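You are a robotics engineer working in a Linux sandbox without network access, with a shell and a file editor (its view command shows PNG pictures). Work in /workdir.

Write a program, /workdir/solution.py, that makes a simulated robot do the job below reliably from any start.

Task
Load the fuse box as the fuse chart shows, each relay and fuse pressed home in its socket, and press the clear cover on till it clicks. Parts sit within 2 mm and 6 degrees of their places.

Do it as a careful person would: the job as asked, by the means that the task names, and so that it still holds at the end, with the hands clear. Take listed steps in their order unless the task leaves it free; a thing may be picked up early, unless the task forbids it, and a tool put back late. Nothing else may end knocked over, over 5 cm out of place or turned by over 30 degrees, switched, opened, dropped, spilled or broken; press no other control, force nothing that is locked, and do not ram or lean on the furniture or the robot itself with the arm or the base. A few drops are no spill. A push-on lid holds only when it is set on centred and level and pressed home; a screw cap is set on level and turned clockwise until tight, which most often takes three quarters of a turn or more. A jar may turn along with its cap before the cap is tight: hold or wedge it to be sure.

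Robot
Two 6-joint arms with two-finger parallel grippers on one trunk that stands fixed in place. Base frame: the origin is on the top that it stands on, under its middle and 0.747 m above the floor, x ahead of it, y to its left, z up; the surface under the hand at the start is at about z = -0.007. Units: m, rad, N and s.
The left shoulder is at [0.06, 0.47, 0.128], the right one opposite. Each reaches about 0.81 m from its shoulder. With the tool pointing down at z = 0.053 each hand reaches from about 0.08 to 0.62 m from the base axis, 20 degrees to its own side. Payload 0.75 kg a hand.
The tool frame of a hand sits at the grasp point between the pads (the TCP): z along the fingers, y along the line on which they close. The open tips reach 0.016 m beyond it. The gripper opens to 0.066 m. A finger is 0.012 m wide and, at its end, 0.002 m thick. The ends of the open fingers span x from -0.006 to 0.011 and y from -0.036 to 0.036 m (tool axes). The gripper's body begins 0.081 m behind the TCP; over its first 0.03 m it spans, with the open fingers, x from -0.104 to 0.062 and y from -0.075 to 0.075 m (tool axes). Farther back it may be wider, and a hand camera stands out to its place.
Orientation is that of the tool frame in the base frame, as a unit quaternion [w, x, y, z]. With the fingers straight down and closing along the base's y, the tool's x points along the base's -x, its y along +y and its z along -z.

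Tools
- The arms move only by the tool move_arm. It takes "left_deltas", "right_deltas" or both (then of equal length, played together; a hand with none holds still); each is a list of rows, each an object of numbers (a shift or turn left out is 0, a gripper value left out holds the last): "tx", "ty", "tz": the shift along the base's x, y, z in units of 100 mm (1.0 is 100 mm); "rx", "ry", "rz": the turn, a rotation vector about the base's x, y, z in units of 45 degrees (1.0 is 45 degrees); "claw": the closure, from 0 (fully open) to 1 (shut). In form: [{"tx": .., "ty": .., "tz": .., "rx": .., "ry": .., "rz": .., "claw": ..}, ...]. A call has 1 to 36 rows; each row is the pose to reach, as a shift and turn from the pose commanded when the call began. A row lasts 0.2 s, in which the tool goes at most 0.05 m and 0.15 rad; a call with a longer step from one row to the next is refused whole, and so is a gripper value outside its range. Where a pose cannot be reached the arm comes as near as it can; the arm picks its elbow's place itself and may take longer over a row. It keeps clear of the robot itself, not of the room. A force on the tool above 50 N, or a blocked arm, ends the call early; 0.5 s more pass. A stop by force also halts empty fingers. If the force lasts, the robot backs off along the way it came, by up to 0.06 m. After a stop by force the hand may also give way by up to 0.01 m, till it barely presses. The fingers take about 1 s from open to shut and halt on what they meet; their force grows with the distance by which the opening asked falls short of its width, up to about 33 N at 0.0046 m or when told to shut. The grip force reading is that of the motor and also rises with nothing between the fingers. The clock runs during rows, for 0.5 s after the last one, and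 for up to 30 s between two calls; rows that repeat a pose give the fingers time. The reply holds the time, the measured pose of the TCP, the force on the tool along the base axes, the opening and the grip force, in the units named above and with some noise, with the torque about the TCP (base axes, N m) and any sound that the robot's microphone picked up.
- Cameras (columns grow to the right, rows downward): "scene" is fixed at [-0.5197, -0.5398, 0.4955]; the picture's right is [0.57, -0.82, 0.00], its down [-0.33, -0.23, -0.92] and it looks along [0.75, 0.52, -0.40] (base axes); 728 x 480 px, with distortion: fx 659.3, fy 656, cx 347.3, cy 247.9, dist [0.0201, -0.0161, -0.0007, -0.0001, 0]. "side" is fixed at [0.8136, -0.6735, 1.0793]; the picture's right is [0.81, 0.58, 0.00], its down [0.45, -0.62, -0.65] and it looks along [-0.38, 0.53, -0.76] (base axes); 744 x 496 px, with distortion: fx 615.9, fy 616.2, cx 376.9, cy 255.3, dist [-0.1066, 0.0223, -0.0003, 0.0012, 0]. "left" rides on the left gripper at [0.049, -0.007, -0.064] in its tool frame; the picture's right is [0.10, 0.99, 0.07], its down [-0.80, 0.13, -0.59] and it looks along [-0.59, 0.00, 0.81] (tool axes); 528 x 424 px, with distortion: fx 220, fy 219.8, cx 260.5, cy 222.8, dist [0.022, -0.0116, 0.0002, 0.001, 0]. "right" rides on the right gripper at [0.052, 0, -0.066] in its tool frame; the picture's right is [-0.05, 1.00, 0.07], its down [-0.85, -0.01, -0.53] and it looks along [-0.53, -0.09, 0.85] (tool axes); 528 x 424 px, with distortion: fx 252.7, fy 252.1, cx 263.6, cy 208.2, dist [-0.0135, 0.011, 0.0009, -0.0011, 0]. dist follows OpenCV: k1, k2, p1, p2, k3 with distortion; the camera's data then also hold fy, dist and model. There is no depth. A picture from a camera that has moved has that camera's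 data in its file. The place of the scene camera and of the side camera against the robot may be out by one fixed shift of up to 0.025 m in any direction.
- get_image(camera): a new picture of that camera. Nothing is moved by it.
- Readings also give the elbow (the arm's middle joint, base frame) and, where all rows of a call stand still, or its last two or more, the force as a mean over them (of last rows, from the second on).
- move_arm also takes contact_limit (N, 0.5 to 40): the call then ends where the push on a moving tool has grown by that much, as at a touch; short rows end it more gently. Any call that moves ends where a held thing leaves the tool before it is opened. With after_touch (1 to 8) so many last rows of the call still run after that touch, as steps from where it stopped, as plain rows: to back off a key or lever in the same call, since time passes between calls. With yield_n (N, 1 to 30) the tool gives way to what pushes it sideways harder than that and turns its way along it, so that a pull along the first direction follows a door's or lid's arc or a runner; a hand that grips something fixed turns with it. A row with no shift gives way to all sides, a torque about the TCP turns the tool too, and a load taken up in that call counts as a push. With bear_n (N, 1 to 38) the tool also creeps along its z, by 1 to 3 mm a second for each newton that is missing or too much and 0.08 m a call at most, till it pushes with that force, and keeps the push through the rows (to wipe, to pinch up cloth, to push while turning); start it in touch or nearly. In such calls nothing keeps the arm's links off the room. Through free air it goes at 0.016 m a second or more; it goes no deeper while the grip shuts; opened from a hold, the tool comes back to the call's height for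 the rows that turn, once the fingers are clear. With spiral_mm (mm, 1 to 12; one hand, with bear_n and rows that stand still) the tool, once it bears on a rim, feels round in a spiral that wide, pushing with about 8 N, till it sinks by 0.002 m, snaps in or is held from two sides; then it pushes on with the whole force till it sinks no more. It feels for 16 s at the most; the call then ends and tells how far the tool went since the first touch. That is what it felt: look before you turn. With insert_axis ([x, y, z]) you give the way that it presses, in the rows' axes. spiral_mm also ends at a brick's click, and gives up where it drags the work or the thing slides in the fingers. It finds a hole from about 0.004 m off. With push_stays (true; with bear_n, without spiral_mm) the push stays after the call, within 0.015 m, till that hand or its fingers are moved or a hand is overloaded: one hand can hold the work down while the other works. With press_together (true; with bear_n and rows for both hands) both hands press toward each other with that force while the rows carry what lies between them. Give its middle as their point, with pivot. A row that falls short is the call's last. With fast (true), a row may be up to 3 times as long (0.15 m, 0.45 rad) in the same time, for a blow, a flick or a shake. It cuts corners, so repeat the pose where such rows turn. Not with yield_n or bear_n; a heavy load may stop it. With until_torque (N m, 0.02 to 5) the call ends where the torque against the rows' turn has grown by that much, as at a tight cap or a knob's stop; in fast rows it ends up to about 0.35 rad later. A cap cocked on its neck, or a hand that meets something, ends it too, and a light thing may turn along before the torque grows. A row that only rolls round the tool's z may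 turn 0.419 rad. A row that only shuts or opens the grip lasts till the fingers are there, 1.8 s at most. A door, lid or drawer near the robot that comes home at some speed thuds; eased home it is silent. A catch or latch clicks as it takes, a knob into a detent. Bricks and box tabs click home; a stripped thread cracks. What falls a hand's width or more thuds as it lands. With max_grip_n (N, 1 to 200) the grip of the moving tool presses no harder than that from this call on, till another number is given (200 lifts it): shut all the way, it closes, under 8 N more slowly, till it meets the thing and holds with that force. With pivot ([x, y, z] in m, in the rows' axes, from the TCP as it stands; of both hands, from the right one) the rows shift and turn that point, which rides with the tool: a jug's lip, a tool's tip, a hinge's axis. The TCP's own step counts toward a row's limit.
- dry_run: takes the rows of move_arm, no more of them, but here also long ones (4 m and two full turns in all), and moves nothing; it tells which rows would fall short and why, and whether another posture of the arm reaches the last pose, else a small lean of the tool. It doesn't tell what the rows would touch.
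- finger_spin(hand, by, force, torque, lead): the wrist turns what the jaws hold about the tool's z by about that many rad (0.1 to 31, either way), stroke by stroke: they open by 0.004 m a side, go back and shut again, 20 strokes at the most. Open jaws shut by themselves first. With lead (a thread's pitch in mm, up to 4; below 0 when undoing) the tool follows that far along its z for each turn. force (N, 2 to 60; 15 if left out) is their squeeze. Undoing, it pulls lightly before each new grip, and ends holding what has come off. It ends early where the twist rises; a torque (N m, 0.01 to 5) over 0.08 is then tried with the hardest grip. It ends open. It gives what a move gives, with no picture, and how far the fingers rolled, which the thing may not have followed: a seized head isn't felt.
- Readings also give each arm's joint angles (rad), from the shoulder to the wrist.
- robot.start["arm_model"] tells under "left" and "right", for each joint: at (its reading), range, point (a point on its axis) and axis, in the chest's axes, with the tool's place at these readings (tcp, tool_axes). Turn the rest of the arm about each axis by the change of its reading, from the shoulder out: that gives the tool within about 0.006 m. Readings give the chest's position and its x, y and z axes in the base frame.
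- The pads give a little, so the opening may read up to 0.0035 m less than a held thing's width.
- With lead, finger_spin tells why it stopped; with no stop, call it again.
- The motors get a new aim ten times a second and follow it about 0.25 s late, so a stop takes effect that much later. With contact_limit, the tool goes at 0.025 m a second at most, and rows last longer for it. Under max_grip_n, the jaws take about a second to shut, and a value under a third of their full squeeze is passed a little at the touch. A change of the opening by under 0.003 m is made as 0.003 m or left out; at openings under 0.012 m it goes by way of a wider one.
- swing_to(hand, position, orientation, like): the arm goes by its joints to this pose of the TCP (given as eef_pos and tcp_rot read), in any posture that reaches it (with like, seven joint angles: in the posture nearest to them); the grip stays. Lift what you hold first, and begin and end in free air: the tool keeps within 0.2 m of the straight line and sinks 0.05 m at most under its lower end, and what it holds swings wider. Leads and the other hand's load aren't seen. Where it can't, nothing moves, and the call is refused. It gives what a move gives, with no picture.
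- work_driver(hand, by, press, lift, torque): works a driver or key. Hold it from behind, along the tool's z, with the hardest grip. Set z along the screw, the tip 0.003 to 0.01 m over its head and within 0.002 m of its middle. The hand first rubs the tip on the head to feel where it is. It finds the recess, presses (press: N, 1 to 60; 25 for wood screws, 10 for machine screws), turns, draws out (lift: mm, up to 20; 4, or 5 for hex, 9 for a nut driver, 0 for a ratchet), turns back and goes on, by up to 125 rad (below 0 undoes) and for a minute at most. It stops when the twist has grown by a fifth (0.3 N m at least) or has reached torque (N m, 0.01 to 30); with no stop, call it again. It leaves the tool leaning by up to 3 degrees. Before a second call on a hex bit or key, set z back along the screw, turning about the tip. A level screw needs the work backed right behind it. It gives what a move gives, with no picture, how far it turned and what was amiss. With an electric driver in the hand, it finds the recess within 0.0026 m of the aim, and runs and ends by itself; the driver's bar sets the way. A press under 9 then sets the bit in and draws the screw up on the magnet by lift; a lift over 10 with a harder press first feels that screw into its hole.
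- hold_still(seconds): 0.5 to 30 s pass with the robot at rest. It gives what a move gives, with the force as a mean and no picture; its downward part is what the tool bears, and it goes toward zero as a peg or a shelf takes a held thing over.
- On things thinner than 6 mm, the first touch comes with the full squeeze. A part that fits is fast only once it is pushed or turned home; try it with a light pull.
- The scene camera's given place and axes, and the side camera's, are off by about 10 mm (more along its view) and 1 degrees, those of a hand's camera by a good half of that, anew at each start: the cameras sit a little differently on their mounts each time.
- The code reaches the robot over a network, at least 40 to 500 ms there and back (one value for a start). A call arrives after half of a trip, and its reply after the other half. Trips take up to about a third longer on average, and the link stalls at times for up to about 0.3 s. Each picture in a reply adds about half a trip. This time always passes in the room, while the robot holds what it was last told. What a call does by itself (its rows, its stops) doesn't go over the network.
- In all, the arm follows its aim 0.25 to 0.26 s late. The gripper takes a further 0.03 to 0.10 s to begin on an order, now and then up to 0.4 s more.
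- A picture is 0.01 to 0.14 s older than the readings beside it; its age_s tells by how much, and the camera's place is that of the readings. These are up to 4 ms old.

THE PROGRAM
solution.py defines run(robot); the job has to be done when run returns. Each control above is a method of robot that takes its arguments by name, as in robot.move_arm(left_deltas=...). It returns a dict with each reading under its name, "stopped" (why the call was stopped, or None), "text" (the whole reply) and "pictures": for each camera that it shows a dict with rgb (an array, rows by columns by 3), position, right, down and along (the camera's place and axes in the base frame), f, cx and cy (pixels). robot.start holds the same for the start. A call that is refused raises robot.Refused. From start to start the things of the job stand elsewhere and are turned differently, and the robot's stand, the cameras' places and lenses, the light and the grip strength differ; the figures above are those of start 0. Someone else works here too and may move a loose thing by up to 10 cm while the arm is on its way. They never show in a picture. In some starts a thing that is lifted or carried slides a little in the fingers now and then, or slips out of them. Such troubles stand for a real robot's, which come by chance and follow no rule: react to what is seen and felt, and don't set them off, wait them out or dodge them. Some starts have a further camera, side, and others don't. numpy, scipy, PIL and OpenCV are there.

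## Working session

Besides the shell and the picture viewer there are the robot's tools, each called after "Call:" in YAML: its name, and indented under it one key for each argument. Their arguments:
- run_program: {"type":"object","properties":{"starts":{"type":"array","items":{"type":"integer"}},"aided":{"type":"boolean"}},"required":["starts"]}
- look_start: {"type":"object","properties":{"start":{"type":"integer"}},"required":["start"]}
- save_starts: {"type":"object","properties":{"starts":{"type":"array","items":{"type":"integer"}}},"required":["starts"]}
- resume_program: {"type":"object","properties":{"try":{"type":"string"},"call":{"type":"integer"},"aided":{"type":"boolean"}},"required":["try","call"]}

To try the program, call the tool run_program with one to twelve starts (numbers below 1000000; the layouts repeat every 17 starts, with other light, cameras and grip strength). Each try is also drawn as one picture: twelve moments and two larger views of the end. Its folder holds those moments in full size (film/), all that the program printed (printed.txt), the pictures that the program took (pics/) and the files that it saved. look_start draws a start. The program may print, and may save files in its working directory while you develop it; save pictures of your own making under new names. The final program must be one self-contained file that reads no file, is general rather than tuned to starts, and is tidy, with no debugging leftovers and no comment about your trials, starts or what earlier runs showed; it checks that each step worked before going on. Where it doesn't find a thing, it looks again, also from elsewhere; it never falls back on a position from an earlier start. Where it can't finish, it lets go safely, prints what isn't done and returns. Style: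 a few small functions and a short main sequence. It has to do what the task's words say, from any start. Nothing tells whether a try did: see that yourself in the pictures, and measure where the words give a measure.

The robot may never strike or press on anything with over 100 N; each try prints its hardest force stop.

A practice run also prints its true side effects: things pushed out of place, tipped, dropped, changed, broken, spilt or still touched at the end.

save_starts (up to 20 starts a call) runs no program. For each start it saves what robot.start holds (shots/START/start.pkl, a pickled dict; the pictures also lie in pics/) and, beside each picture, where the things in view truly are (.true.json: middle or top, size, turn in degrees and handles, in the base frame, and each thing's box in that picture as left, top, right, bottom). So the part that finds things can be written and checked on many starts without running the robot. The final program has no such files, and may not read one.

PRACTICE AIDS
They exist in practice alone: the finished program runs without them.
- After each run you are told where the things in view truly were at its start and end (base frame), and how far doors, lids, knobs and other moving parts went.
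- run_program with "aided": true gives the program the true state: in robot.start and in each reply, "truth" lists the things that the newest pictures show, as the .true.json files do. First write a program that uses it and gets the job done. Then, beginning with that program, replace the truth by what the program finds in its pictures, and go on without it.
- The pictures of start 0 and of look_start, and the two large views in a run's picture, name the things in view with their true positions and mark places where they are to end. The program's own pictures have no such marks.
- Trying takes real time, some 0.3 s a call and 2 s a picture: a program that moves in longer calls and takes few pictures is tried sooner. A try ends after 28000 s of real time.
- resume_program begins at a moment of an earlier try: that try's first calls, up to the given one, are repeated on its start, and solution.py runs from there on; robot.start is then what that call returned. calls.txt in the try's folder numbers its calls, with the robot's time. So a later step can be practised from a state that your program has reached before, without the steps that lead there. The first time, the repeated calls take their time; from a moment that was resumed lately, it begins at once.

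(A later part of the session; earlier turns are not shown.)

```bash
cd /workdir && cmp final.py solution.py && sed -n 520,940p solution.py
```

```text
def unseen_heights():
    """What has to be reckoned with before the table has been looked over."""
    return np.maximum(0.09 + np.clip((norm(GRID, axis=2) - 0.57) * 1.8, 0, 0.22), robot_heights())


class Space:
    """Where an arm may go, given a map of heights."""

    def __init__(self, heights):
        self.maps = {aside: cv2.dilate(np.float32(heights), cv2.getStructuringElement(cv2.MORPH_ELLIPSE, (aside + 1,) * 2))
                     for aside in (0, 2, 4, 10)}

    def beside(self, arm):
        """The same for the other arm, while this one stays where it is."""
        points, heights = arm_points(arm, arm.read(), front_points(arm)), np.full(CELLS, -1.0)
        np.maximum.at(heights, cell_of(points), points[:, 2])
        return Space(np.maximum(ndimage.maximum_filter(heights, 19), self.maps[0]))

    def gap(self, points, aside=10):
        """The least height of these points over all that is within so many millimetres of them sideways."""
        return (points[..., 2] - self.maps[aside][cell_of(points)]).min()

    def clearance(self, arm, q, front=HAND_POINTS[:1]):
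        return self.gap(arm_points(arm, q, front))

    def admits(self, arm, T, front=HAND_POINTS[:1], gap=0.006):
        return arm.reaches(T) and self.clearance(arm, arm.solve(T), front) > gap

    def hides(self, thing, camera):
        return self.gap(np.linspace(carry(thing.T, thing.centre), camera[:3, 3], 40)[3:], 2) < 0

    def above(self, arm, T, front):
        """The nearest pose over this one that is free to travel from, or else the highest that the arm reaches."""
        poses = [pose(way_out(T) * z) @ T for z in (0.035, 0.05, 0.07, 0.09, 0.11)]
        poses = [P for P in poses if arm.reaches(P) and abs(arm.solve(P) - arm.solve(T)).max() < 0.8] or [T]
        return next((P for P in poses if self.admits(arm, P, front, 0.018)), poses[-1])

    def opens_upward(self, arm, T, front):
        return self.admits(arm, self.above(arm, T, front), front, 0.018)

    def route(self, arm, T, front):
        """Joint angles that lead to a pose by the lowest free way, or None."""
        low = self.clearance(arm, arm.read(), front) < 0.01
        start, goal = arm.solve(self.above(arm, arm.place(), front)) if low else arm.read(), arm.solve(T)
        folded = [np.r_[q[0], arm.solve(parked(arm))[1:5], q[5]] for q in (start, (start + goal) / 2, goal)]
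        stretched = [np.r_[q[:4], 0.35, q[5]] for q in (start, goal)]
        need = np.clip(self.clearance(arm, goal, front), 0.007, 0.02)
        for via, lift in product(([], folded[1:2], folded[::2], stretched), (0, 0.08, 0.17, 0.3, 0.45)):
            up = -lift * np.eye(6)[1]
            stops = [start + up, *via, goal + up, goal] if lift else [*via, goal]
            path = [start] + [q for a, b in zip([start, *stops], stops) for q in between(arm.side, a, b, 0.4)]
            gaps = np.minimum([self.clearance(arm, q, front) for q in path], need)
            if np.all(gaps > np.maximum.accumulate(gaps) - 0.003):
                return [start] * int(low) + stops

    def travel(self, arm, T, width=None):
        stops = self.route(arm, T, front_points(arm, width))
        if stops is None:
            raise Trouble(f"no free way for the {arm.name} arm")
        goals = [q + arm.sag(q) + DRAG * np.tanh((q - last) / 0.003) for last, q in zip([arm.read(), *stops], stops)]
        arm.play(goals + goals[-1:], width=width)

    def allows(self, arm, *poses, width=None, spare=0.008):
        """Whether there is a way through these poses on which the arm also keeps clear of its own base and the pole."""
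        stops, hand = self.route(arm, poses[0], front_points(arm, width)), carry(poses[-1], np.vstack([HAND_POINTS, TIP]))
        near = [foot for foot in (shoulder(arm.side) * (1, 1, -1), -0.05 * Z) if norm((hand - foot)[:, :2], axis=1).min() < 0.18]
        if stops is None or not near:
            return stops is not None
        if width and abs(arm.width() - width) > 0.008:
            arm.grip(width)  # A dry run takes the fingers as they are.
        nearer = pose(spare * unit(near[0] - poses[-1][:3, 3])) @ poses[-1]
        ends = [arm.solve(T) for T in (*poses, nearer)]
        path = [q for a, b in zip([arm.told, *stops], stops) for q in between(arm.side, a, b, 3)]
        path += [q for a, b in zip(ends, ends[1:]) for q in between(arm.side, a, b, 0.35)]
        text = arm.robot.dry_run(**arm.rows(path[:36]))["text"]
        return "fall short" not in text

    def look(self, arm, target, distance, wish=Z, roll=0, ways=SLANTS):
        """A picture of a target, as nearly from the wished way and with the wished wrist roll as can be."""
        options = sorted(product(ways, (0, -0.6, 0.6, -1.2, 1.2, -2, 2), (1, 1.25, 1.5)),
                         key=lambda o: norm(o[0] - wish) + 0.3 * abs(o[1]) + o[2])
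        for way, more, farther in options:
            T = (pose(target + way * distance * farther, unit(np.cross(Z, way)) * np.arccos(way[2]))
                 @ spin(Z, heading(target - shoulder(arm.side)) + roll + more) @ DOWN @ spin(Y, 0.19) @ pose(-arm.mount[:3, 3]))
            if self.admits(arm, T, finger_points(OPEN), 0.022) and self.allows(arm, T, width=OPEN):
                self.travel(arm, T, OPEN)
                return arm.look()
        raise Trouble("no free place to look from")


# ---------------------------------------------------------------- colours

LABELS = ["hidden", "other", "table", "tint", "black", "grey", "white", "warm", "green", "blue"]
TONES = {"red": 15, "orange": 34, "tan": 44, "yellow": 62}  # hue in degrees plus 20 times the saturation


def hue_of(rgb):
    """Hue in degrees, saturation and brightness."""
    r, g, b = np.moveaxis(rgb, -1, 0)
    x, y, value = r - (g + b) / 2, 0.866 * (g - b), np.maximum(np.maximum(r, g), b)
    return np.degrees(np.arctan2(y, x)), np.hypot(x, y) / (value + 15), value


def paint(view, bodies):
    """The pixels that convex bodies cover."""
    image = np.zeros(view.rgb.shape[:2], np.uint8)
    for points in bodies:
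        cv2.fillConvexPoly(image, cv2.convexHull(np.int32(view.pixels(points).round())), 1)
    return image


def unhidden(view, margin=3):
    """The pixels that the fingers leave free."""
    tool, bodies = view.arm.place(view.q), []
    for (T, width), side in product([(tool, view.width), *view.others], (-1, 1)):
        blade = [finger_point(side, width + MM, *p) for p in product((0, 0.03, 0.07), (0, 1), (0, 1))]
        root = blade[4:] + [(0.033, side * 0.15, -0.04), (-0.03, side * 0.15, -0.06)] * (T is tool)
        bodies += [carry(T, np.array(blade)), carry(T, np.array(root))]
    return cv2.dilate(paint(view, bodies), np.ones((2 * margin + 1,) * 2)) == 0


def colours_at(views, points):
    """The colours that the pictures show at these points."""
    return np.vstack([sample(v.rgb, v.pixels(points[None]))[sample(np.uint8(unhidden(v)), v.pixels(points[None])) > 0]
                      * v.arm.gain for v in views])


def balance_colours(arm, views, box, scale):
    """Sets the camera's gain by the sockets' grey, and notes the table's colour."""
    tops = np.array([middle + X * x for _, _, middle in SOCKETS[:5] for x in (-6, 0, 6)]) * MM * scale
    arm.gain = np.float32(arm.gain * (145, 148, 155) / np.median(colours_at(views, carry(box, tops)), 0))
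    around = colours_at(views, lattice((0.1, -0.4, box[2, 3]), (0.45, 0.4, box[2, 3]), 0.01))
    arm.table = np.median(around[(around[:, 1] > 1.15 * around[:, 0]) & (around[:, 1] > 95)], 0)


def surroundings(image):
    return cv2.resize(ndimage.percentile_filter(image[::12, ::12], 65, 19), image.shape[::-1])


def labels_of(view):
    """Names the colour of each pixel."""
    if view.labels is None:
        hue, strength, value = hue_of(view.rgb * view.arm.gain)
        table_hue, table_strength, table_value = hue_of(view.arm.table)
        greenish, chroma = abs(hue % 360 - table_hue % 360) < 30, strength * value
        # Green plastic has to stand out from the table as it is lit around it.
        usual_chroma = np.maximum(surroundings(chroma * greenish), table_strength * table_value)
        bright = value > 1.2 * np.maximum(surroundings(value * greenish * (strength > 0.15)), table_value)
        off_hue = chroma * abs(np.sin(np.radians(hue - table_hue))) > 17
        tests = {"hidden": ~unhidden(view),
                 "black": (value < 42) | (value < 112) & (strength * (value + 15) < 16),
                 "warm": (strength > 0.22) & (-25 < hue) & (hue < 75),
                 "blue": (strength > 0.27) & (-160 < hue) & (hue < -115),
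                 "green": (abs(hue - 138) < 22) & ((chroma > usual_chroma + np.where(bright, 8, 22)) | off_hue),
                 "tint": greenish & (value < 0.7 * table_value),
                 "table": greenish & (strength > 0.62 * table_strength),
                 "white": (strength > 0.03) & (abs(hue - 40) < 60),
                 "grey": strength < 0.16}
        view.labels = np.select(list(tests.values()), list(map(LABELS.index, tests)), LABELS.index("other")).astype(np.uint8)
    return view.labels


def label_for(colour):
    return "warm" if colour in TONES else colour


def labels_at(view, points):
    return sample(labels_of(view), view.pixels(points), cv2.INTER_NEAREST)


# ---------------------------------------------------------------- things in pictures

def worth(rest=-1, **scores):
    """What each colour counts where a block should show."""
    return np.array([({"hidden": 0} | scores).get(name, rest) for name in LABELS], np.float32)


class Shape:
    """A thing as upright blocks, each given by x, y, foot, width, depth and height in mm, and by its colours."""

    def __init__(self, blocks, scale):
        numbers = np.array([block[:6] for block in blocks]) * MM * scale
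        self.halves, self.worths = numbers[:, 3:] / 2, np.array([block[6] for block in blocks])
        self.middles = numbers[:, :3] + self.halves * Z
        self.corners = self.middles[:, None] + self.halves[:, None] * list(product((-1, 1), repeat=3))
        self.T, self.seated, self.home, self.opaque = None, False, False, self.worths.min(1) < 0
        self.alike = np.all(self.worths[:, None] == self.worths, 2)
        self.patches, self.edges = ([np.array(c) for c in zip(*rows)] for rows in (self.list_patches(), self.list_edges()))

    def list_patches(self):
        """Small pieces of the outer surface: middle, normal times area, and block."""
        for (block, half), axis, s in product(enumerate(self.halves), np.eye(3), (-1, 1)):
            counts = np.where(axis, 1, np.ceil(half * 5.5 / self.halves.max())).astype(int)
            area = 4 * half.prod() / (half @ axis) / counts.prod()
            for index in np.ndindex(*counts * (half[axis == 0].min() > MM / 2)):
                middle = self.middles[block] + half * ((2 * np.array(index) + 1) / counts - 1 + s * axis)
                if not np.all(abs(middle + s * axis * 1e-5 - self.middles) < self.halves, 1).any():
                    yield middle, s * axis * area, block

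    def list_edges(self):
        """Points on the edges, with the way along, the way outward and the block."""
        for (block, half), k, a, b in product(enumerate(self.halves), range(3), (-1, 1), (-1, 1)):
            along, u, v = np.roll(np.eye(3), -k, 0)
            count = int(half[k] * 16 / min(self.halves.max(), 0.04))
            for t in (np.arange(count) - (count - 1) / 2) * 1.5 / max(count, 1):
                yield self.middles[block] + half * (a * u + b * v + t * along), along, a * u + b * v, block

    def likeness(self, views, turns, places):
        """How well the pictures' colours suit each of many poses, about 1 for the right one."""
        points, normals, blocks = self.patches
        points, normals = points @ turns.transpose(0, 2, 1) + places[:, None], normals @ turns.transpose(0, 2, 1)
        total = 0
        for view in views:
            area = np.maximum(normals @ unit(view.T[:3, 3] - places[0]), 0)
            total = total + (area * self.worths[blocks, labels_at(view, points)]).sum(1)
        return total / len(views) / (0.33 * norm(self.patches[1], axis=1).sum())

    def crossings(self, view, T, points):
        """Which blocks lie on the lines of sight to points in the thing's frame, and which of them in front."""
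        to_eye = unit(carry(inv(T), view.T[:3, 3]) - points)[:, None] + 1e-9
        ends = (self.middles + self.halves * [[[[-1]]], [[[1]]]] - points[:, None]) / to_eye
        enter, leave = ends.min(0).max(2), ends.max(0).min(2)
        return enter < leave, (enter < leave) & (leave > 0)

    def outline(self, view, T):
        """The edge points that stand against another colour in this picture, the ways along and outward."""
        points, along, outward, blocks = self.edges
        crossed, in_front = self.crossings(view, T, points + outward * 0.1 * MM)
        keep = ~np.any(in_front | crossed & self.alike[blocks], 1) & (labels_at(view, carry(T, points)[None])[0] > 0)
        return carry(T, points[keep]), along[keep] @ T[:3, :3].T, outward[keep] @ T[:3, :3].T


class Part(Shape):
    """A relay or fuse: x across its width, z toward its head, the origin where the blades begin."""

    def __init__(self, kind, colour, socket, scale):
        (w, t, h), own, length = BODY[kind], label_for(colour), BLADE[kind][2]
        if kind in ("power", "micro"):
            dark, metal = worth(black=1, tint=0.3, warm=0), worth(warm=2, **{own: 0})
            can = dark if own == "black" else worth(grey=1, other=0, white=-0.5, black=-0.3, warm=-0.3)
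            blocks = [(0, 0, 0, w, t, 2.5, dark), (0, 0, 2.5, w - 0.6, t - 1.1, h - 2.5, can)]
        else:
            shaded = {"tint": 0, "other": 0} if own == "green" else {}
            plastic, metal = worth(grey=-0.5, white=-0.5, **shaded, **{own: 1}), worth(grey=1, white=0.3, other=0, **{own: 0})
            blocks = [(0, 0, 0, w - 0.9, t - 1.2, h - 2, plastic), (0, 0, h - 2, w, t, 2, plastic)]
        super().__init__(blocks + [(x, y, -length, *BLADE[kind], metal) for x, y in BLADE_PLACES[kind]], scale)
        self.name = f"{colour} {kind} {'relay' if kind in ('power', 'micro') else 'fuse'}"
        self.kind, self.colour, self.looks, self.socket = kind, colour, (kind, own), pose(socket * MM * scale)
        self.size, self.blade = np.array(BODY[kind]) * MM * scale, length * MM * scale
        self.centre, self.tone, self.compared = Z * self.size[2] / 2, TONES.get(colour, 0), colour not in TONES

    def tone_in(self, views, T):
        hue, strength, _ = hue_of(colours_at(views, carry(T, self.centre + lattice(-self.size / 4, self.size / 4, 0.002))))
        warm = (strength > 0.22) & (abs(hue - 25) < 50) & (self.colour in TONES)
        return np.median(hue[warm]) + 20 * np.percentile(strength[warm], 80) if warm.any() else 0

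    def spill(self, views, T):
        """The share of the surroundings that has the body's colour, or that of the blades if these show as brass."""
        brass = np.mean([labels_at(view, carry(T, self.middles[None, 2:])) == LABELS.index("warm") for view in views])
        found, label = [], LABELS.index("warm" if brass > 0.15 else self.looks[1])
        for view in views:
            points, _, outward = self.outline(view, T)
            points = points + 0.1 * self.size[0] * outward
            beside = points[~self.crossings(view, T, carry(inv(T), points))[0].any(1)]
            found.extend(labels_at(view, np.vstack([beside, -Z])[None])[0] == label)
        return np.mean(found)


LYING = spin(X, np.pi / 2)


def search_pose(shape, views, centre, ground):
    """Climbs from many poses around a centre toward the ones that suit the colours best, with one for each way to rest."""
    random, table = np.random.default_rng(0), ground.min()
    rests = [(LYING, 12), (spin(X, 0.9), 8), (spin(Y, np.pi / 2), 8), (np.eye(4), 4), (DOWN, 4)]
    turns = np.array([(spin(Z, a) @ rest)[:3, :3] for rest, n in rests for a in np.arange(n) * (2 if n > 4 else 1) * np.pi / n])
    centres, ways, n = np.tile(centre, (len(turns), 1)), np.repeat(range(len(rests)), [n for _, n in rests]), 10
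    corners = lattice(-shape.size / 2, shape.size / 2, 1)
    for step in np.geomspace(1, 0.12, 14):
        noise = random.normal(size=(len(turns) * n, 6)) * step * (np.arange(len(turns) * n) % n > 0)[:, None]
        turns = Rotation.from_rotvec(noise[:, 3:] * (0.1, 0.1, 0.2)).as_matrix() @ np.repeat(turns, n, 0)
        centres = np.repeat(centres, n, 0) + noise[:, :3] * shape.size[0] * 0.1
        under = ground[cell_of(centres)]
        centres[:, 2] = np.max([centres[:, 2], table - MM - (turns[:, 2] @ corners.T).min(1), under + shape.size[1] / 3], 0)
        tilt = (np.arccos(abs(turns[:, 2]) * 0.9999) + (0.7, 0, 0.7)).min(1)
        score = shape.likeness(views, turns, centres - turns @ shape.centre) - 0.06 * tilt
        score -= 0.25 * (under > table + 0.025) * (shape.colour == "black")  # The box itself is black.
        best = score.reshape(-1, n).argmax(1) + np.arange(0, len(turns), n)
        best = best[np.argsort(-score[best])]
        best = best[np.union1d(range(max(4, int(len(best) * 0.8))), np.unique(ways[best // n], return_index=True)[1])]
        turns, centres, ways = turns[best], centres[best], ways[best // n]
    good = score[best] >= min(score.max(), max(score.max() - 0.35, 0.1))
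    return [pose(c - R @ shape.centre, turn_of(R)) for R, c in zip(turns[good], centres[good])]


def edge_misses(found, T):
    """How many pixels a thing's points lie beside the edges found for them."""
    return np.concatenate([[]] + [((view.pixels(carry(T, points)) - uv) * normal).sum(1) for view, points, uv, normal in found])


def refine_pose(shape, views, T, spread=(0.003, 0.003, 0.003, 0.1, 0.1, 0.1), reaches=(4, 3, 2, 1.5)):
    """Lays the outline onto the pictures' edges; the spread is that of the six nudges, or a matrix of mixed ones.

    Gives the pose and the share of the outline that is found.
    """
    x, moves = np.zeros(6), spread if np.ndim(spread) == 2 else np.diag(spread)
    for reach in reaches:
        now, found, count = nudged(T, moves @ x), [], 0
        for view in views:
            points, along, outward = shape.outline(view, now)
            if len(points):
                uv, normal, contrast = edges_near(view, np.float32(view.rgb), points, along, outward, reach)
                found.append((view, *(a[contrast > 8] for a in (carry(inv(now), points), uv, normal))))
                count += len(points)
        soft = reach / 4
        x = least_squares(lambda x: np.r_[np.arcsinh(edge_misses(found, nudged(T, moves @ x)) / soft) * soft, x], x, max_nfev=8).x
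    T = nudged(T, moves @ x)
    return T, np.sum(abs(edge_misses(found, T)) < 0.7) / max(count, 20)


def likeness(shape, views, T):
    return shape.likeness(views, T[None, :3, :3], T[None, :3, 3])[0]


def best_fit(part, views, guesses, spread):
    """The best of some guesses of a pose after refining, and how sure it is."""
    fits = [refine_pose(part, views, T, spread) for T in guesses]
    return max(((T, (share + likeness(part, views, T)) / 2) for T, share in fits), key=lambda fit: fit[1])


def fit_between_pads(arm, views):
    """Where in the tool's frame a part is that may have slid and pivoted between the pads, and how sure that is."""
    tool = arm.place()
    guesses = [tool @ pose(shift) @ arm.held for shift in lattice((-6, 0, -6), (6, 0, 6), 3) * MM]
    T, sure = best_fit(arm.load, views, guesses, np.kron(np.eye(2), tool[:3, :3]) * (0.003, 3e-4, 0.003, 1e-4, 0.05, 1e-4))
    return inv(tool) @ T, sure


def rides_along(first, second, heights):
    """Whether the things on a map of heights around a held one have moved with the hand from one picture to another."""
    arm = first.arm
    T = arm.place(first.q) @ arm.held
    around = lattice(T[:3, 3] - (0.04, 0.04, 0), T[:3, 3] + (0.04, 0.04, 0), MM)[None]
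    around[..., 2] = heights[cell_of(around)]
    free = np.uint8(unhidden(first) > cv2.dilate(paint(first, carry(T, arm.load.corners[arm.load.opaque])), np.ones((9, 9))))
    around = around[np.all([sample(free, view.pixels(around)) for view in (first, second)], 0)][None]
    before = sample(first.rgb, first.pixels(around)).ravel()
    moved, stayed = (np.corrcoef(before, sample(second.rgb, view.pixels(around)).ravel())[0, 1] for view in (first, second))
    return moved > stayed


def shift_between(first, second, thing, T, way):
    """How far a held thing, at a pose in one picture, has moved along a way in another, and how well the two match."""
    def features(view):
        soft = cv2.GaussianBlur(np.sqrt(view.rgb * view.arm.gain), (0, 0), 0.8)
        edges, colourfulness = np.sqrt(1 + norm(cv2.Sobel(soft, -1, 0, 1), axis=2)), soft.std(2) / (soft.mean(2) + 2)
        return [edges, colourfulness] if "fuse" in thing.name else [edges]

    shifts, centre, matches = np.arange(-32, 33) * MM / 4, carry(T, thing.centre), []
    moves = first.pixels(centre + way * shifts[:, None]) - first.pixels(centre)
    for before, after, margin in zip(features(first), features(second), (5, 9)):
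        mask = cv2.dilate(paint(first, carry(T, thing.corners[thing.opaque])), np.ones((margin, 3))) & unhidden(first, 0)
        uv = np.argwhere(mask)[None, :30000, ::-1]
        if uv.size < 60:
            return 0, 0
        before, after = sample(before, uv), sample(after, uv + moves[:, None])
        matches.append(unit(after - after.mean(1, keepdims=True)) @ unit(before - before.mean())[0])
    match = np.mean(matches, 0)
    best = np.argmax(match + 0.1 * (abs(shifts) < 0.6 * MM))
    return shifts[best], match[best]


def fit_part(part, views, centre, ground, *guesses):
    """The pose of a part that rests on a map of heights near a centre, and how sure it is, up to about 1."""
    fits, inner = [], cv2.erode(np.float32(ground), np.ones((5, 5)))
    for T in (*guesses, *search_pose(part, views, centre, inner)):
        T, share = refine_pose(part, views, T)
        up = T[:3, abs(T[2, :3]).argmax()]
        if abs(up[2]) > np.cos(0.19):
            flat = nudged(T @ pose(part.centre), np.r_[0, 0, 0, np.cross(up, Z) / up[2]]) @ pose(-part.centre)
            flat, flat_share = refine_pose(part, views, flat, (0.003, 0.003, 0.003, 1e-4, 1e-4, 0.1), (2, 1.5))
            T, share = (flat, flat_share) if flat_share > 0.8 * share else (T, share)
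        points = carry(T, part.edges[0])
        afloat = np.clip((points[:, 2] - ground[cell_of(points)]).min() - 0.003, 0, 0.01)
        sunk = np.mean(points[:, 2] < np.where(part.edges[0][:, 2] < 0, ground.min(), inner[cell_of(points)]) - 0.004)
        fits.append((T, (share + likeness(part, views, T)) / 2 - 30 * afloat - sunk - part.spill(views, T)))
    return max(fits, key=lambda fit: fit[1])


# ---------------------------------------------------------------- what stands where

BOX, LEDGE, COVER, HANDLE = (212, 138, 30), 22, (212, 138, 54), (59, 10, 20)
RACKS = [((214, 164), [("power", 60 * i, 54.5) for i in (-1, 0, 1)] + [("micro", 30 * i, 4.5) for i in (-1, 1)]
          + [("large", 42 * i, -42.5) for i in range(-2, 3)]),
         ((216, 71), [("small", 34 * (i - 2.5), 5.6) for i in range(6)])]

Fit = namedtuple("Fit", "sure T centre like tone")


def votes(views, z):
    """For each colour, a map of the share of the pictures that show it at this height."""
    tally, cells = np.zeros((len(LABELS), *CELLS), np.float32), np.indices(CELLS)
    for view in views:
        warp = view.K @ inv(view.T)[:3] @ [[0, CELL, CORNER[0]], [CELL, 0, CORNER[1]], [0, 0, z], [0, 0, 1]]
        labels = cv2.warpPerspective(labels_of(view), warp, CELLS[::-1], flags=cv2.WARP_INVERSE_MAP)
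        slope = ((GRID - view.T[:2, 3])**2).sum(2) / (view.T[2, 3] - z)**2
        ahead = warp[2, 0] * cells[1] + warp[2, 1] * cells[0] + warp[2, 2] > 0
        tally[labels, *cells] += ahead / (1 + slope)**3
    return dict(zip(LABELS[1:], tally[1:] / (tally[1:].sum(0) + 0.05)))


def best_views(views, point, count=6):
    """The nearest and steepest pictures that show a point."""
    showing = [v for v in views if labels_at(v, point + lattice((-.015, -.015, 0), (.015, .015, 0), 1)[None]).all()]
    showing.sort(key=lambda v: norm((v.T[:3, 3] - point) * (2, 2, 1)))
    return showing[:2] + [v for v in showing[2:count] if unit(v.T[:3, 3] - point)[2] > 0.6]


def table_top(bare):
    """The cells within the outline of the bare table."""
```

```bash
cd /workdir && sed -n 940,1380p solution.py
```

```text
    """The cells within the outline of the bare table."""
    cells = np.argwhere(ndimage.binary_opening(bare & (abs(GRID - (0.35, 0)) < (0.5, 0.68)).all(2), np.ones((15, 15))))
    return cv2.fillConvexPoly(np.zeros(CELLS, np.uint8), cv2.convexHull(np.int32(cells[:, ::-1])), 1) > 0


def find_slab(evidence, size, z):
    """The level pose at which a rectangle covers most of a map."""
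    best = (-np.inf, None)
    for angle in np.radians(np.arange(0, 180, 3)):
        patch = np.zeros((81, 81), np.float32)
        corners = carry(spin(Z, angle), lattice(-size / 2, size / 2, 1))[:, 1::-1] / CELL / 2 + 40
        cv2.fillConvexPoly(patch, cv2.convexHull(np.int32(corners * 16)), 1, shift=4)
        _, cover, _, at = cv2.minMaxLoc(cv2.filter2D(np.float32(evidence[::2, ::2]), -1, patch / patch.sum()))
        if cover > best[0]:
            best = cover, pose((*GRID[2 * at[1], 2 * at[0]], z), Z * angle)
    return best[1]


def match_marks(marks, T, reach):
    """The level pose near another at which marked edges lie on the most contrast."""
    shifts, turns = lattice((-reach, -reach, 0), (reach, reach, 0), 0.0015), np.arange(-8 * reach, 8 * reach, 0.017)
    contrast = np.zeros((len(turns), len(shifts)))
    for (i, turn), (view, image, points, _, outward) in product(enumerate(turns), marks):
        sides = [carry(T @ spin(Z, turn), points + outward * out)[::2] + shifts[:, None] for out in (-MM, MM)]
        fall = np.subtract(*(sample(image, view.pixels(side)) for side in sides))
        contrast[i] += np.tanh(fall / 30 if fall.ndim == 2 else norm(fall, axis=2) / 80).sum(1)
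    turn, shift = divmod(contrast.argmax(), len(shifts))
    return pose(shifts[shift]) @ T @ spin(Z, turns[turn])


def fit_marks(marks, T):
    """Lays marked edges onto their images; gives the pose and the share of them that is found."""
    x, spread = np.zeros(6), (0.003, 0.003, 0.0005, 0.002, 0.002, 0.03)
    for reach in (4, 2, 1.5):
        now, found = nudged(T, x), []
        for view, image, points, along, outward in marks:
            uv, normal, fall = edges_near(view, image, carry(now, points), along @ now[:3, :3].T, outward @ now[:3, :3].T, reach)
            found.append((view, *(a[fall > 5] for a in (points, uv, normal))))
        x = least_squares(lambda x: np.r_[edge_misses(found, nudged(T, x)), x / spread / 2], x, x_scale=spread,
                          loss="cauchy", f_scale=reach / 4, max_nfev=12).x
    T = nudged(T, x)
    return T, np.sum(abs(edge_misses(found, T)) < 0.7) / max(sum(len(mark[2]) for mark in marks), 60)


def socket_blocks(sockets):
    return [(x, y, 0, *SOCKET_TOP[kind], z, worth()) for kind, _, (x, y, z) in sockets]


def raise_heights(heights, thing):
    """Enters a thing into a map of heights."""
    for corners in carry(thing.T, thing.corners):
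        patch = np.zeros(CELLS, np.uint8)
        cv2.fillConvexPoly(patch, cv2.convexHull(np.int32((corners[:, :2] - CORNER)[:, ::-1] / CELL * 16)), 1, shift=4)
        np.maximum(heights, corners[:, 2].max(), out=heights, where=patch > 0)


class Cover(Shape):
    """The clear cover with its handle; its rim goes round the box's deck as a blade goes into a slot."""

    def __init__(self, scale):
        super().__init__([(0, 0, 0, *COVER, worth(0, tint=1)), (0, 0, COVER[2], *HANDLE, worth(black=1))], scale)
        self.name, self.socket, self.blade = "cover", pose(Z * LEDGE * MM * scale), (BOX[2] - LEDGE) * MM * scale
        self.centre, self.size, self.rest = self.middles[1], np.ptp(self.corners, axis=(0, 1)), None


class Bench:
    """The table and all that is on it."""

    def __init__(self, arms, box, scale):
        self.arms, self.scale, self.table, self.random = arms, scale, box[2, 3], np.random.default_rng(0)
        self.doubted, self.stale, self.rounds, self.setbacks = [], False, 0, 0
        self.parts = [Part(*socket, scale) for socket in SOCKETS]
        self.box = Shape([(0, 0, 0, *BOX, worth()), (0, 0, 0, 248, 26, 5, worth()), *socket_blocks(SOCKETS)], scale)
        self.box.T, self.cover, self.fixed, self.floor, self.bare = box, Cover(scale), None, None, None

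    def heights(self, things, ground=None):
        heights = np.full(CELLS, self.table, np.float32) if ground is None else ground.copy()
        for thing in things:
            if thing.T is not None:
                raise_heights(heights, thing)
        return heights

    def space(self, without=None):
        return Space(self.heights([t for t in (self.box, self.cover, *self.parts) if t is not without], self.fixed))

    def ground(self):
        """The heights at which a loose part may rest."""
        return self.heights([self.box, self.cover, *(part for part in self.parts if part.seated)], self.floor)

    def nearest(self, T):
        return min(self.arms, key=lambda arm: norm(T[:3, 3] - shoulder(arm.side)))

    def doubt(self, thing):
        """Notes that a thing may not be what it was taken for, or where."""
        self.doubted.append((thing.name, carry(thing.T, thing.centre)))
        self.stale = True

    def whim(self):
        """Noise for the costs of choices, so that one that has failed is not made over and over."""
        return self.random.normal() * min(self.setbacks, 4)

    def take_stock(self, views):
        """Finds the box, signs, racks, cover and loose parts in the pictures."""
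        floor, top = votes(views, self.table), votes(views, self.table + 0.03)
        self.bare = floor["table"] + floor["tint"] > 0.4
        near = norm(GRID - self.box.T[:2, 3], axis=2) < 0.26
        slab = find_slab((top["black"] - top["table"] - top["tint"] - top["white"]) * near, self.box.halves[0] * 2, self.table)
        self.box.T = max(slab, slab @ spin(Z, np.pi), key=lambda T: T[:, 0] @ self.box.T[:, 0])
        self.track_box(best_views(views, slab[:3, 3], 4), 0.021)
        boxed = self.heights([self.box]) > self.table + MM
        tinted = sum(level["tint"] - 3 * level["table"] for level in (floor, votes(views, self.table + 0.055)))
        self.cover.T = self.settle(self.cover, views, find_slab(tinted * ~boxed, self.cover.halves[0] * 2, self.table))[0]
        signs, racks, white = self.sign_heights(floor), [], votes(views, self.table + 0.01)
        field = table_top(self.bare) & (robot_heights() < 0.04) & (signs < self.table + 0.002)
        white = np.where(field & ~boxed, white["white"] + white["grey"] - 2 * white["table"], -1)
        for size, places in RACKS:
            racks.append(self.find_rack(views, white, size, places))
            white[self.heights(racks) > self.table + MM] = -1
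        self.fixed = self.heights(racks, np.maximum(robot_heights(), signs))
        self.floor = np.where(field, self.fixed, self.table)
        self.find_parts(views, field)
        self.stale = False

    def box_marks(self, view):
        """The edges of the sockets and of the bright seated parts that a picture shows, each with the image to find them in."""
        T, arm = self.box.T, view.arm
        screens = [(part, T @ part.socket) for part in self.parts if part.seated]
        outlines = [np.array(part.outline(view, S)) for part, S in screens if part.colour != "black"]
        screens += [(arm.load, arm.place(view.q) @ arm.held)] if arm.load is not None else []
        sockets = box_edges() * [[[self.scale]], [[1]], [[1]]]
        parts = (np.hstack([sockets[:, :0], *outlines]) - [[T[:3, 3]], [0 * X], [0 * X]]) @ T[:3, :3]
        for image, edges in ((view.rgb.mean(2, dtype=np.float32), sockets), (np.float32(view.rgb), parts)):
            points = carry(T, edges[0] + (edges[2] + Z / 2) * 0.2 * MM)
            hidden = [thing.crossings(view, S, carry(inv(S), points))[1] @ thing.opaque for thing, S in (*screens, (self.box, T))]
            if len(points) and (free := ~np.any(hidden, 0) & (labels_at(view, points[None])[0] > 0)).any():
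                yield view, image, *edges[:, free]

    def track_box(self, views, reach=0.009):
        """Finds the box, which slides easily, within a reach of where it was."""
        marks = [mark for view in views for mark in self.box_marks(view)]
        T, share = max((fit_marks(marks, T) for T in (self.box.T, match_marks(marks, self.box.T, reach))), key=lambda fit: fit[1])
        if share < (0.2 if views[0].arm.load is self.cover else 0.3):
            self.stale = True
            raise Trouble("the box is not where it was")
        self.box.T = pose((*T[:2, 3], self.table), Z * heading(T[:, 0]))
        for thing in (*self.parts, self.cover):
            thing.T = self.box.T @ thing.socket if thing.seated else thing.T
        return T

    def settle(self, shape, views, T):
        """Refines the pose of a big thing that stands level."""
        near = best_views(views, T[:3, 3], 8)
        fits = [refine_pose(shape, near, T @ pose(shift), (0.02, 0.02, 3e-4, 1e-3, 1e-3, 0.1), (6, 4, 3, 2, 1.5))
                for shift in lattice((-0.006, -0.006, 0), (0.006, 0.006, 0), 0.0061)]
        return max(fits, key=lambda fit: fit[1])

    def sign_heights(self, floor):
        """The signs lean back from where the table is last seen."""
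        seen = ndimage.binary_opening(floor["table"] + floor["tint"] > 0.3, np.ones((3, 3)))
        pieces, _ = ndimage.label(ndimage.grey_opening(~seen & (GRID[..., 0] > 0.36), (25, 25)))
        sign = np.isin(pieces, pieces[-1]) & (pieces > 0)
        rise = np.minimum(np.cumsum(np.maximum.accumulate(sign), 0) * CELL * 1.9, 0.32)
        return self.table + ndimage.maximum_filter1d(rise, 9, 1)

    def find_rack(self, views, white, size, places):
        sockets = [(kind, None, np.array([x, y, BLADE[kind][2] + 11.5])) for kind, x, y in places]
        rack = Shape([(0, 0, 0, *size, 10, worth()), *socket_blocks(sockets)], self.scale)
        T = self.settle(rack, views, find_slab(white, rack.halves[0] * 2, self.table))[0]
        edges = box_edges(sockets) * [[[self.scale]], [[1]], [[1]]]
        marks = [(view, view.rgb.mean(2, dtype=np.float32), *edges) for view in best_views(views, T[:3, 3], 4)]
        rack.T = max((fit_marks(marks, T @ spin(Z, turn)) for turn in (0, np.pi)), key=lambda fit: fit[1])[0]
        return rack

    def spots(self, levels, label, field):
        """Where a part of this colour may be."""
        maps = np.array([ndimage.uniform_filter(level[label], 7 if label in ("black", "grey") else 4)
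                         for level in levels.values()])
        evidence = maps.max(0) * field
        if label in ("black", "grey"):
            evidence *= ndimage.maximum_filter(np.max([level["warm"] for level in levels.values()], 0) * field, 25) > 0.35
        evidence = ndimage.gaussian_filter(evidence, 2) - ndimage.uniform_filter(evidence, 45)
        for _ in range(26 if label == "warm" else 14):
            i, j = np.unravel_index(evidence.argmax(), CELLS)
            if evidence[i, j] > 0.12:
                around = maps[:, i - 8:i + 9, j - 8:j + 9]
                yield np.r_[GRID[i, j], list(levels)[(around**3).sum((1, 2)).argmax()]]
            evidence[norm(GRID - GRID[i, j], axis=2) < 0.02] = 0

    def find_parts(self, views, field):
        """Shares out among the loose parts the fits that no surer one overlaps."""
        loose, ground, fits, kept = [part for part in self.parts if not part.seated], self.ground(), [], []
        levels = {z: votes(views, z) for z in self.table + np.array([4, 13, 22, 33, 46, 61][:4 + 2 * self.rounds]) * MM}
        # Nothing lies on the box until something has been carried over it, and seldom then.
        boxed = self.heights([self.box]) > self.table + 0.02
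        taken = self.heights([part for part in self.parts if part.seated]) > self.table + 0.02 if self.rounds else boxed
        free = field & ~ndimage.binary_dilation(taken, iterations=2)
        by_brass = [spot + shift for spot in self.spots(levels, "warm", free & ndimage.binary_erosion(boxed, iterations=2))
                    for shift in lattice((-12, -12, 0), (12, 12, 0), 24) * MM]
        for like in {part.looks: part for part in loose}.values():
            for spot in (*self.spots(levels, like.looks[1], free), *(by_brass if "relay" in like.name else ())):
                if near := best_views(views, spot):
                    T, sure = fit_part(like, near, spot, ground)
                    if not taken[cell := cell_of(carry(T, like.centre))]:
                        fits.append(Fit(sure * (0.6 if boxed[cell] else 1), T, carry(T, like.centre), like, like.tone_in(near, T)))
        for fit in sorted(fits, key=lambda fit: -fit.sure):
            if all(norm(fit.centre - k.centre) > 0.35 * (fit.like.size[0] + k.like.size[0]) for k in kept):
                kept.append(fit)
        merit = np.full((len(loose), len(kept) + len(loose)), 0.15)
        for (i, part), (j, fit) in product(enumerate(loose), enumerate(kept)):
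            doubts = sum(name == part.name and norm(place - fit.centre) < 0.02 for name, place in self.doubted[-6:])
            merit[i, j] = (part.looks == fit.like.looks) * (fit.sure * 0.6**doubts - ((fit.tone - part.tone) / 35)**2)
        for part, j in zip(loose, linear_sum_assignment(-merit)[1]):
            part.T = kept[j].T if j < len(kept) else None


# ---------------------------------------------------------------- choosing grips

TIP = finger_point(1, 0, 0, 0.5, 0)
STEEPEST = np.radians(56)
DETOUR = 6  # the cost of setting a part down and taking it anew
HAND_TREE = KDTree(HAND_POINTS)
SIDE = lattice((0, -0.475, -0.475), (0, 0.475, 0.475), 0.05)


@dataclass(eq=False)
class Grip:
    """The tool's pose in a thing's frame, and the thing's axis that it closes along."""
    T: np.ndarray
    width: float
    cost: float
    axis: int
    rough: bool = False


def pad_overlap(part, T, axis):
    """The area of a part's side that a pad covers, given the tool's pose in the part's frame."""
    x, _, z = carry(inv(T), part.centre + SIDE[:, np.roll(range(3), axis)] * part.size).T
    return np.mean((z < TIP[2]) & (abs(x - TIP[0]) < 5 * MM + 0.2 * (TIP[2] - z))) * part.size.prod() / part.size[axis]


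@lru_cache
def grips_on(part):
    """All the ways to pinch a part; shallow, off-centre and lengthwise ones cost more."""
    grips = []
    for axis, angle, flip in product(range(3), np.radians(np.arange(0, 360, 5)), (1, -1)):
        closing, u, v = np.roll(np.eye(3), -axis, 0)
        inward = np.cos(angle) * u + np.sin(angle) * v
        R = np.column_stack([np.cross(flip * closing, inward), flip * closing, inward])
        room = part.size * (0.45, 0.43, 0.25) - abs(R[:, 0]) * 5 * MM
        deepest = np.sign(inward) * np.minimum(abs(inward) * 7 * MM, np.where(abs(inward) > 0.4, room, 1))
        depth = 1 / max(abs(inward) / part.size)
        for back, aside in product((0, 0.22, 0.42), (0, -0.3, 0.3)):
            T = np.eye(4)
            T[:3, :3] = R
            T[:3, 3] = (part.centre + deepest - back * depth * inward + aside * R[:, 0] / max(abs(R[:, 0]) / part.size)
                        - R @ TIP - closing * Z * part.blade / 2)
            cost = 6 * back + 5 * abs(aside) + (0, 1.5, 5)[axis] - 0.4 * R[2, 0]
            grips.append(Grip(T, part.size[axis] + closing[2] * part.blade, cost, axis))
    return [grip for grip in grips if pad_overlap(part, grip.T, grip.axis) > 12.5 * MM**2]


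def seat_for(bench, space, arm, part, held, spare=1):
    """The way round in which a part held like this can be stuck into its socket with some room to spare, or None."""
    fingers = finger_points(part.size[abs(held[1, :3]).argmax()] + 0.003)
    for turn in (np.eye(4), spin(Z, np.pi)):
        T = bench.box.T @ part.socket @ turn @ pose(Z * 0.003 * (1 - spare)) @ inv(held)
        if (abs(held[1, 2]) < 0.3 and -T[2, 2] > np.cos(STEEPEST + 0.05 * (1 - spare)) and space.admits(arm, T, gap=0.003)
                and space.gap(carry(T, fingers), 0) > 0 and space.opens_upward(arm, raised(T, part.blade), fingers)):
            return turn
    return None


def finger_gap(points, width):
    """How far points in a tool's frame keep from its fingers."""
    x, out, up = points[:, 0], abs(points[:, 1]) - width / 2, TIP[2] - points[:, 2]
    return np.max([-up, x - 8.5 * MM - 0.27 * up, -x - 1.5 * MM - 0.44 * up, -out, out - MM - 0.3 * up], 0).min()


@lru_cache
def head_grips(part):
    leans = np.cos(np.radians([0, 15, 30]))
    return [grip for grip in grips_on(part) if grip.cost < 3.5 and abs(leans + grip.T[2, 2]).min() < 1e-6]


class Ways:
    """What it takes to get a part from a grip into its socket."""

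    def __init__(self, bench, part):
        self.bench, self.part, self.space = bench, part, bench.space(part)
        self.straight = lru_cache(None)(self.straight)

    def straight(self, arm, grip):
        """The cost of going straight there; a stretched arm costs, and so does a lean, most where the part can pivot."""
        turn = seat_for(self.bench, self.space, arm, self.part, inv(grip.T))
        if turn is None:
            return np.inf
        elbow = arm.solve(self.bench.box.T @ self.part.socket @ turn @ grip.T)[2]
        pivots = 0 if grip.axis else 14 if "fuse" in self.part.name else 4
        return (6 + pivots) * (1 + grip.T[2, 2]) + 4 * max(1.0 - elbow, 0)

    def as_held(self, arm):
        return self.straight(arm, Grip(inv(arm.held), arm.width(), 0, abs(arm.held[1, :3]).argmax()))

    def by_other_hand(self, arm, held, width):
        """The grips with which the other hand can take over a part held like this, with their costs, the best first."""
        options = []
        for grip in head_grips(self.part):
            if abs(grip.T[:3, 1] @ held[1, :3]) < 0.6 and grip.T[:3, 2] @ held[2, :3] < 0.2:
                cost = 0.7 + grip.cost / 3 + self.straight(arm.other, grip)
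                fingers = np.vstack([finger_points(grip.width + spare) for spare in (0, 0.012)])
                if cost < np.inf and (room := finger_gap(carry(held @ grip.T, fingers), width)) > 1.2 * MM:
                    options.append((cost + max(1.8 - room / MM / 2, 0), grip))
        return ((cost, grip) for cost, grip in sorted(options, key=lambda option: option[0])
                if HAND_TREE.query(carry(held @ grip.T, HAND_POINTS), distance_upper_bound=0.022)[0].min() > 1)

    def cost(self, arm, grip):
        second = next(self.by_other_hand(arm, inv(grip.T), grip.width - MM), [np.inf])[0]
        return min(second, self.straight(arm, grip) + max(grip.cost, 0) / 2)


def snugness(space, T, width):
    """What the fingers' nearness to other things costs, and the best opening to come down with."""
    options = []
    for spare, cost in ((0.011, 0), (0.007, 0.8), (0.004, 2.5)):
        points = carry(T, finger_points(width + spare))
        hits = np.clip([-space.gap(points, aside) / MM - 1.5 for aside in (0, 2, 4)], 0, None)
        options.append((cost + np.minimum(hits, 2) @ (2, 1, 0.5) + hits[0], width + spare))
    return min(options)


def gets_down(space, arm, T, opening, spare=0.008):
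    fingers = finger_points(opening)
    return (space.opens_upward(arm, raised(T, 0.01), fingers)
            and space.allows(arm, space.above(arm, raised(T, 0.01), fingers), T, width=opening, spare=spare))


def choose_rough_grip(bench, part):
    """A pinch across the middle of a part, any way round, that only serves to fetch it from an awkward place."""
    space, middle = bench.space(part), carry(part.T, Z * (part.size[2] - part.blade) / 2)
    bearings = heading(way_out(part.T)) + np.radians(sorted(range(-180, 180, 12), key=abs))
    for short, wide, bearing, lean, flip, arm in product((-2, 1, 4), (False, True), bearings, (0.5, 0.15), (np.pi, 0), bench.arms):
        T = pose(middle, Z * bearing) @ pose(X * short * MM, Y * lean) @ spin(Z, flip) @ DOWN @ pose(-TIP)
        width = np.ptp(carry(inv(T) @ part.T, part.corners)[..., 1])
        opening = OPEN if wide else width + 0.007
        if (space.admits(arm, T) and space.gap(carry(T, finger_points(opening)), 0) > -0.003
                and gets_down(space, arm, T, opening, 0)):
            return arm, Grip(inv(part.T) @ T, width, 0, 2, rough=True), opening
    raise Trouble(f"the {part.name} cannot be gripped where it lies")


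def choose_grip(bench, part):
    """The arm, grip and opening to take a part with; worst are those from which it has to be set down again."""
    ways, options, best = Ways(bench, part), [], np.inf
    space = ways.space
    for grip in sorted(grips_on(part), key=lambda grip: grip.cost):
        T = part.T @ grip.T
        for arm in bench.arms:
            if -T[2, 2] > np.cos(STEEPEST) and space.admits(arm, T):
                cost, opening = snugness(space, T, grip.width)
                cost += grip.cost + 1 + T[2, 2] + 3 * abs(T[2, 1]) + 2 * max(1 - arm.solve(T)[2], 0) + 0.2 * bench.whim()
                cost += space.hides(part, T @ arm.mount) + (min(ways.cost(arm, grip), DETOUR) if cost < best else DETOUR)
                options.append((cost, arm, grip, opening))
                best = min(best, cost)
    for cost, arm, grip, opening in sorted(options, key=lambda option: option[0]):
        if gets_down(space, arm, part.T @ grip.T, opening):
            return arm, grip, opening
    return choose_rough_grip(bench, part)


def choose_cover_grip(bench):
    """The arm and grip that carry the cover most upright, and the way round in which it goes on."""
    cover, space = bench.cover, bench.space(bench.cover)
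    halves = (np.eye(4), spin(Z, np.pi))
    for lean in np.radians(sorted(range(-40, 41, 5), key=abs)):
        options = []
        for arm, flip, turn in product(bench.arms, halves, halves):
            grip = pose(cover.centre - Z * (0.007 - 0.005 * abs(lean))) @ flip @ spin(Y, lean) @ DOWN @ pose(-TIP)
            ends = [cover.T @ grip, bench.box.T @ cover.socket @ turn @ grip]
            if all(space.admits(arm, T) and arm.reaches(raised(T, 0.09), 0.15) for T in ends):
                options.append((abs(arm.solve(ends[0]) - arm.solve(ends[1])).max(), arm, grip, turn))
        for _, arm, grip, turn in sorted(options, key=lambda option: option[0]):
            if space.allows(arm, raised(cover.T @ grip, 0.05), cover.T @ grip):
                return arm, Grip(grip, 0.012 * bench.scale, 0, 1), turn
    raise Trouble("no arm reaches both the cover and the box")


def choose_meeting(bench, giver, grip):
    """The pose in which to hold a part out for the other hand to take it with a grip, or None."""
    space, taker = bench.space(), giver.other
    places = lattice((0.17, -0.15, 0.12), (0.42, 0.15, 0.22), 0.05) + Y * taker.side * 0.05
    costs = places[:, 2] + 2 * space.maps[10][cell_of(places)] + norm((places - (0.27, 0, 0))[:, :2], axis=1) / 2
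    for lean, place, yaw in product((0.25, 0.6), places[np.argsort(costs)], (0, 0.4, -0.4)):
        P = pose(place, Z * (heading(place - shoulder(taker.side)) + yaw)) @ spin(Y, -lean) @ spin(Z, -heading(-giver.held[2]))
        tools = [(arm, P @ T @ pose(-Z * back)) for arm, T in ((giver, inv(giver.held)), (taker, grip.T)) for back in (0, 0.07)]
        if (all(arm.reaches(T, 0.15) and space.admits(arm, T, finger_points(OPEN), 0.025) for arm, T in tools)
                and space.route(*tools[0], front_points(giver)) is not None):
            return P
    return None


def laid_flat(arm, T):
    """Tool poses that set the held part on the table about in a pose, each after the angle by which it is left to tip."""
    for flip, steepest in product((0, np.pi), (0.9, 0.65, 0)):
        tool = T @ spin(Z, flip) @ inv(arm.held)
        excess = max(np.arccos(np.clip(-tool[2, 2], -1, 1)) - steepest, 0)
        yield excess, nudged(tool, np.r_[0, 0, 0, unit(np.cross(tool[:3, 2], -Z)) * excess])


def roomy(space, arm, T, width):
    """Whether the hand is at ease with its fingers open at a pose on the table."""
    return (0.25 < norm(T[:3, 3] - shoulder(arm.side)) < 0.62 and arm.reaches(raised(T, 0.05), 0.2) and space.admits(arm, T, gap=0.011)
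            and space.gap(carry(T, finger_points(width + 0.014)), 10) > -MM)


def choose_rest(bench, arm):
    """Where to set the held part down so that it is easily brought to its socket, or else right under the parked hand."""
    part, ways = arm.load, Ways(bench, arm.load)
    space, options = ways.space, []
    takers = sorted(((ways.cost(other, grip), other, grip) for grip in grips_on(part) for other in bench.arms
                     if grip.cost < 0.5 and grip.T[1, 2] < -0.69), key=lambda taker: taker[0])
    takers = [taker for taker in takers if taker[0] < 8]
    free = ndimage.distance_transform_edt(bench.bare & (space.maps[0] < bench.table + MM))[::15, ::15] * CELL
    spots = np.insert(GRID[::15, ::15][free > 0.03], 2, bench.table + part.size[1] / 2, 1)
    costs = 2 * norm(spots - arm.place()[:3, 3], axis=1) + 5 * norm(spots - bench.box.T[:3, 3], axis=1)
    costs += [0.1 * bench.whim() - 80 * min(room, 0.05) for room in free[free > 0.03]]
    front = front_points(arm, arm.width() + 0.014)
    for cost, spot in sorted(zip(costs, spots), key=lambda option: option[0]):
        for yaw in np.radians(np.arange(0, 360, 20)) if len(options) < 300 else ():
            T = pose(spot, Z * yaw) @ LYING
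            for excess, tool in sorted(laid_flat(arm, T), key=lambda laid: laid[0]):
                tool = raised(tool, bench.table + MM - carry(tool, front)[:, 2].min())
                if roomy(space, arm, tool, arm.width()):
                    onward = next((more for more, other, grip in takers if roomy(space, other, T @ grip.T, grip.width)), 8)
                    options.append((cost + onward + 4 * excess**2 + 0.2 * abs(arm.solve(tool) - arm.read()).max(), tool))
                    break
    for _, tool in sorted(options, key=lambda option: option[0]):
        if space.opens_upward(arm, tool, front) and space.allows(arm, space.above(arm, tool, front), tool):
            return tool
    return raised(parked(arm), MM - space.gap(carry(parked(arm), front), 2))
```

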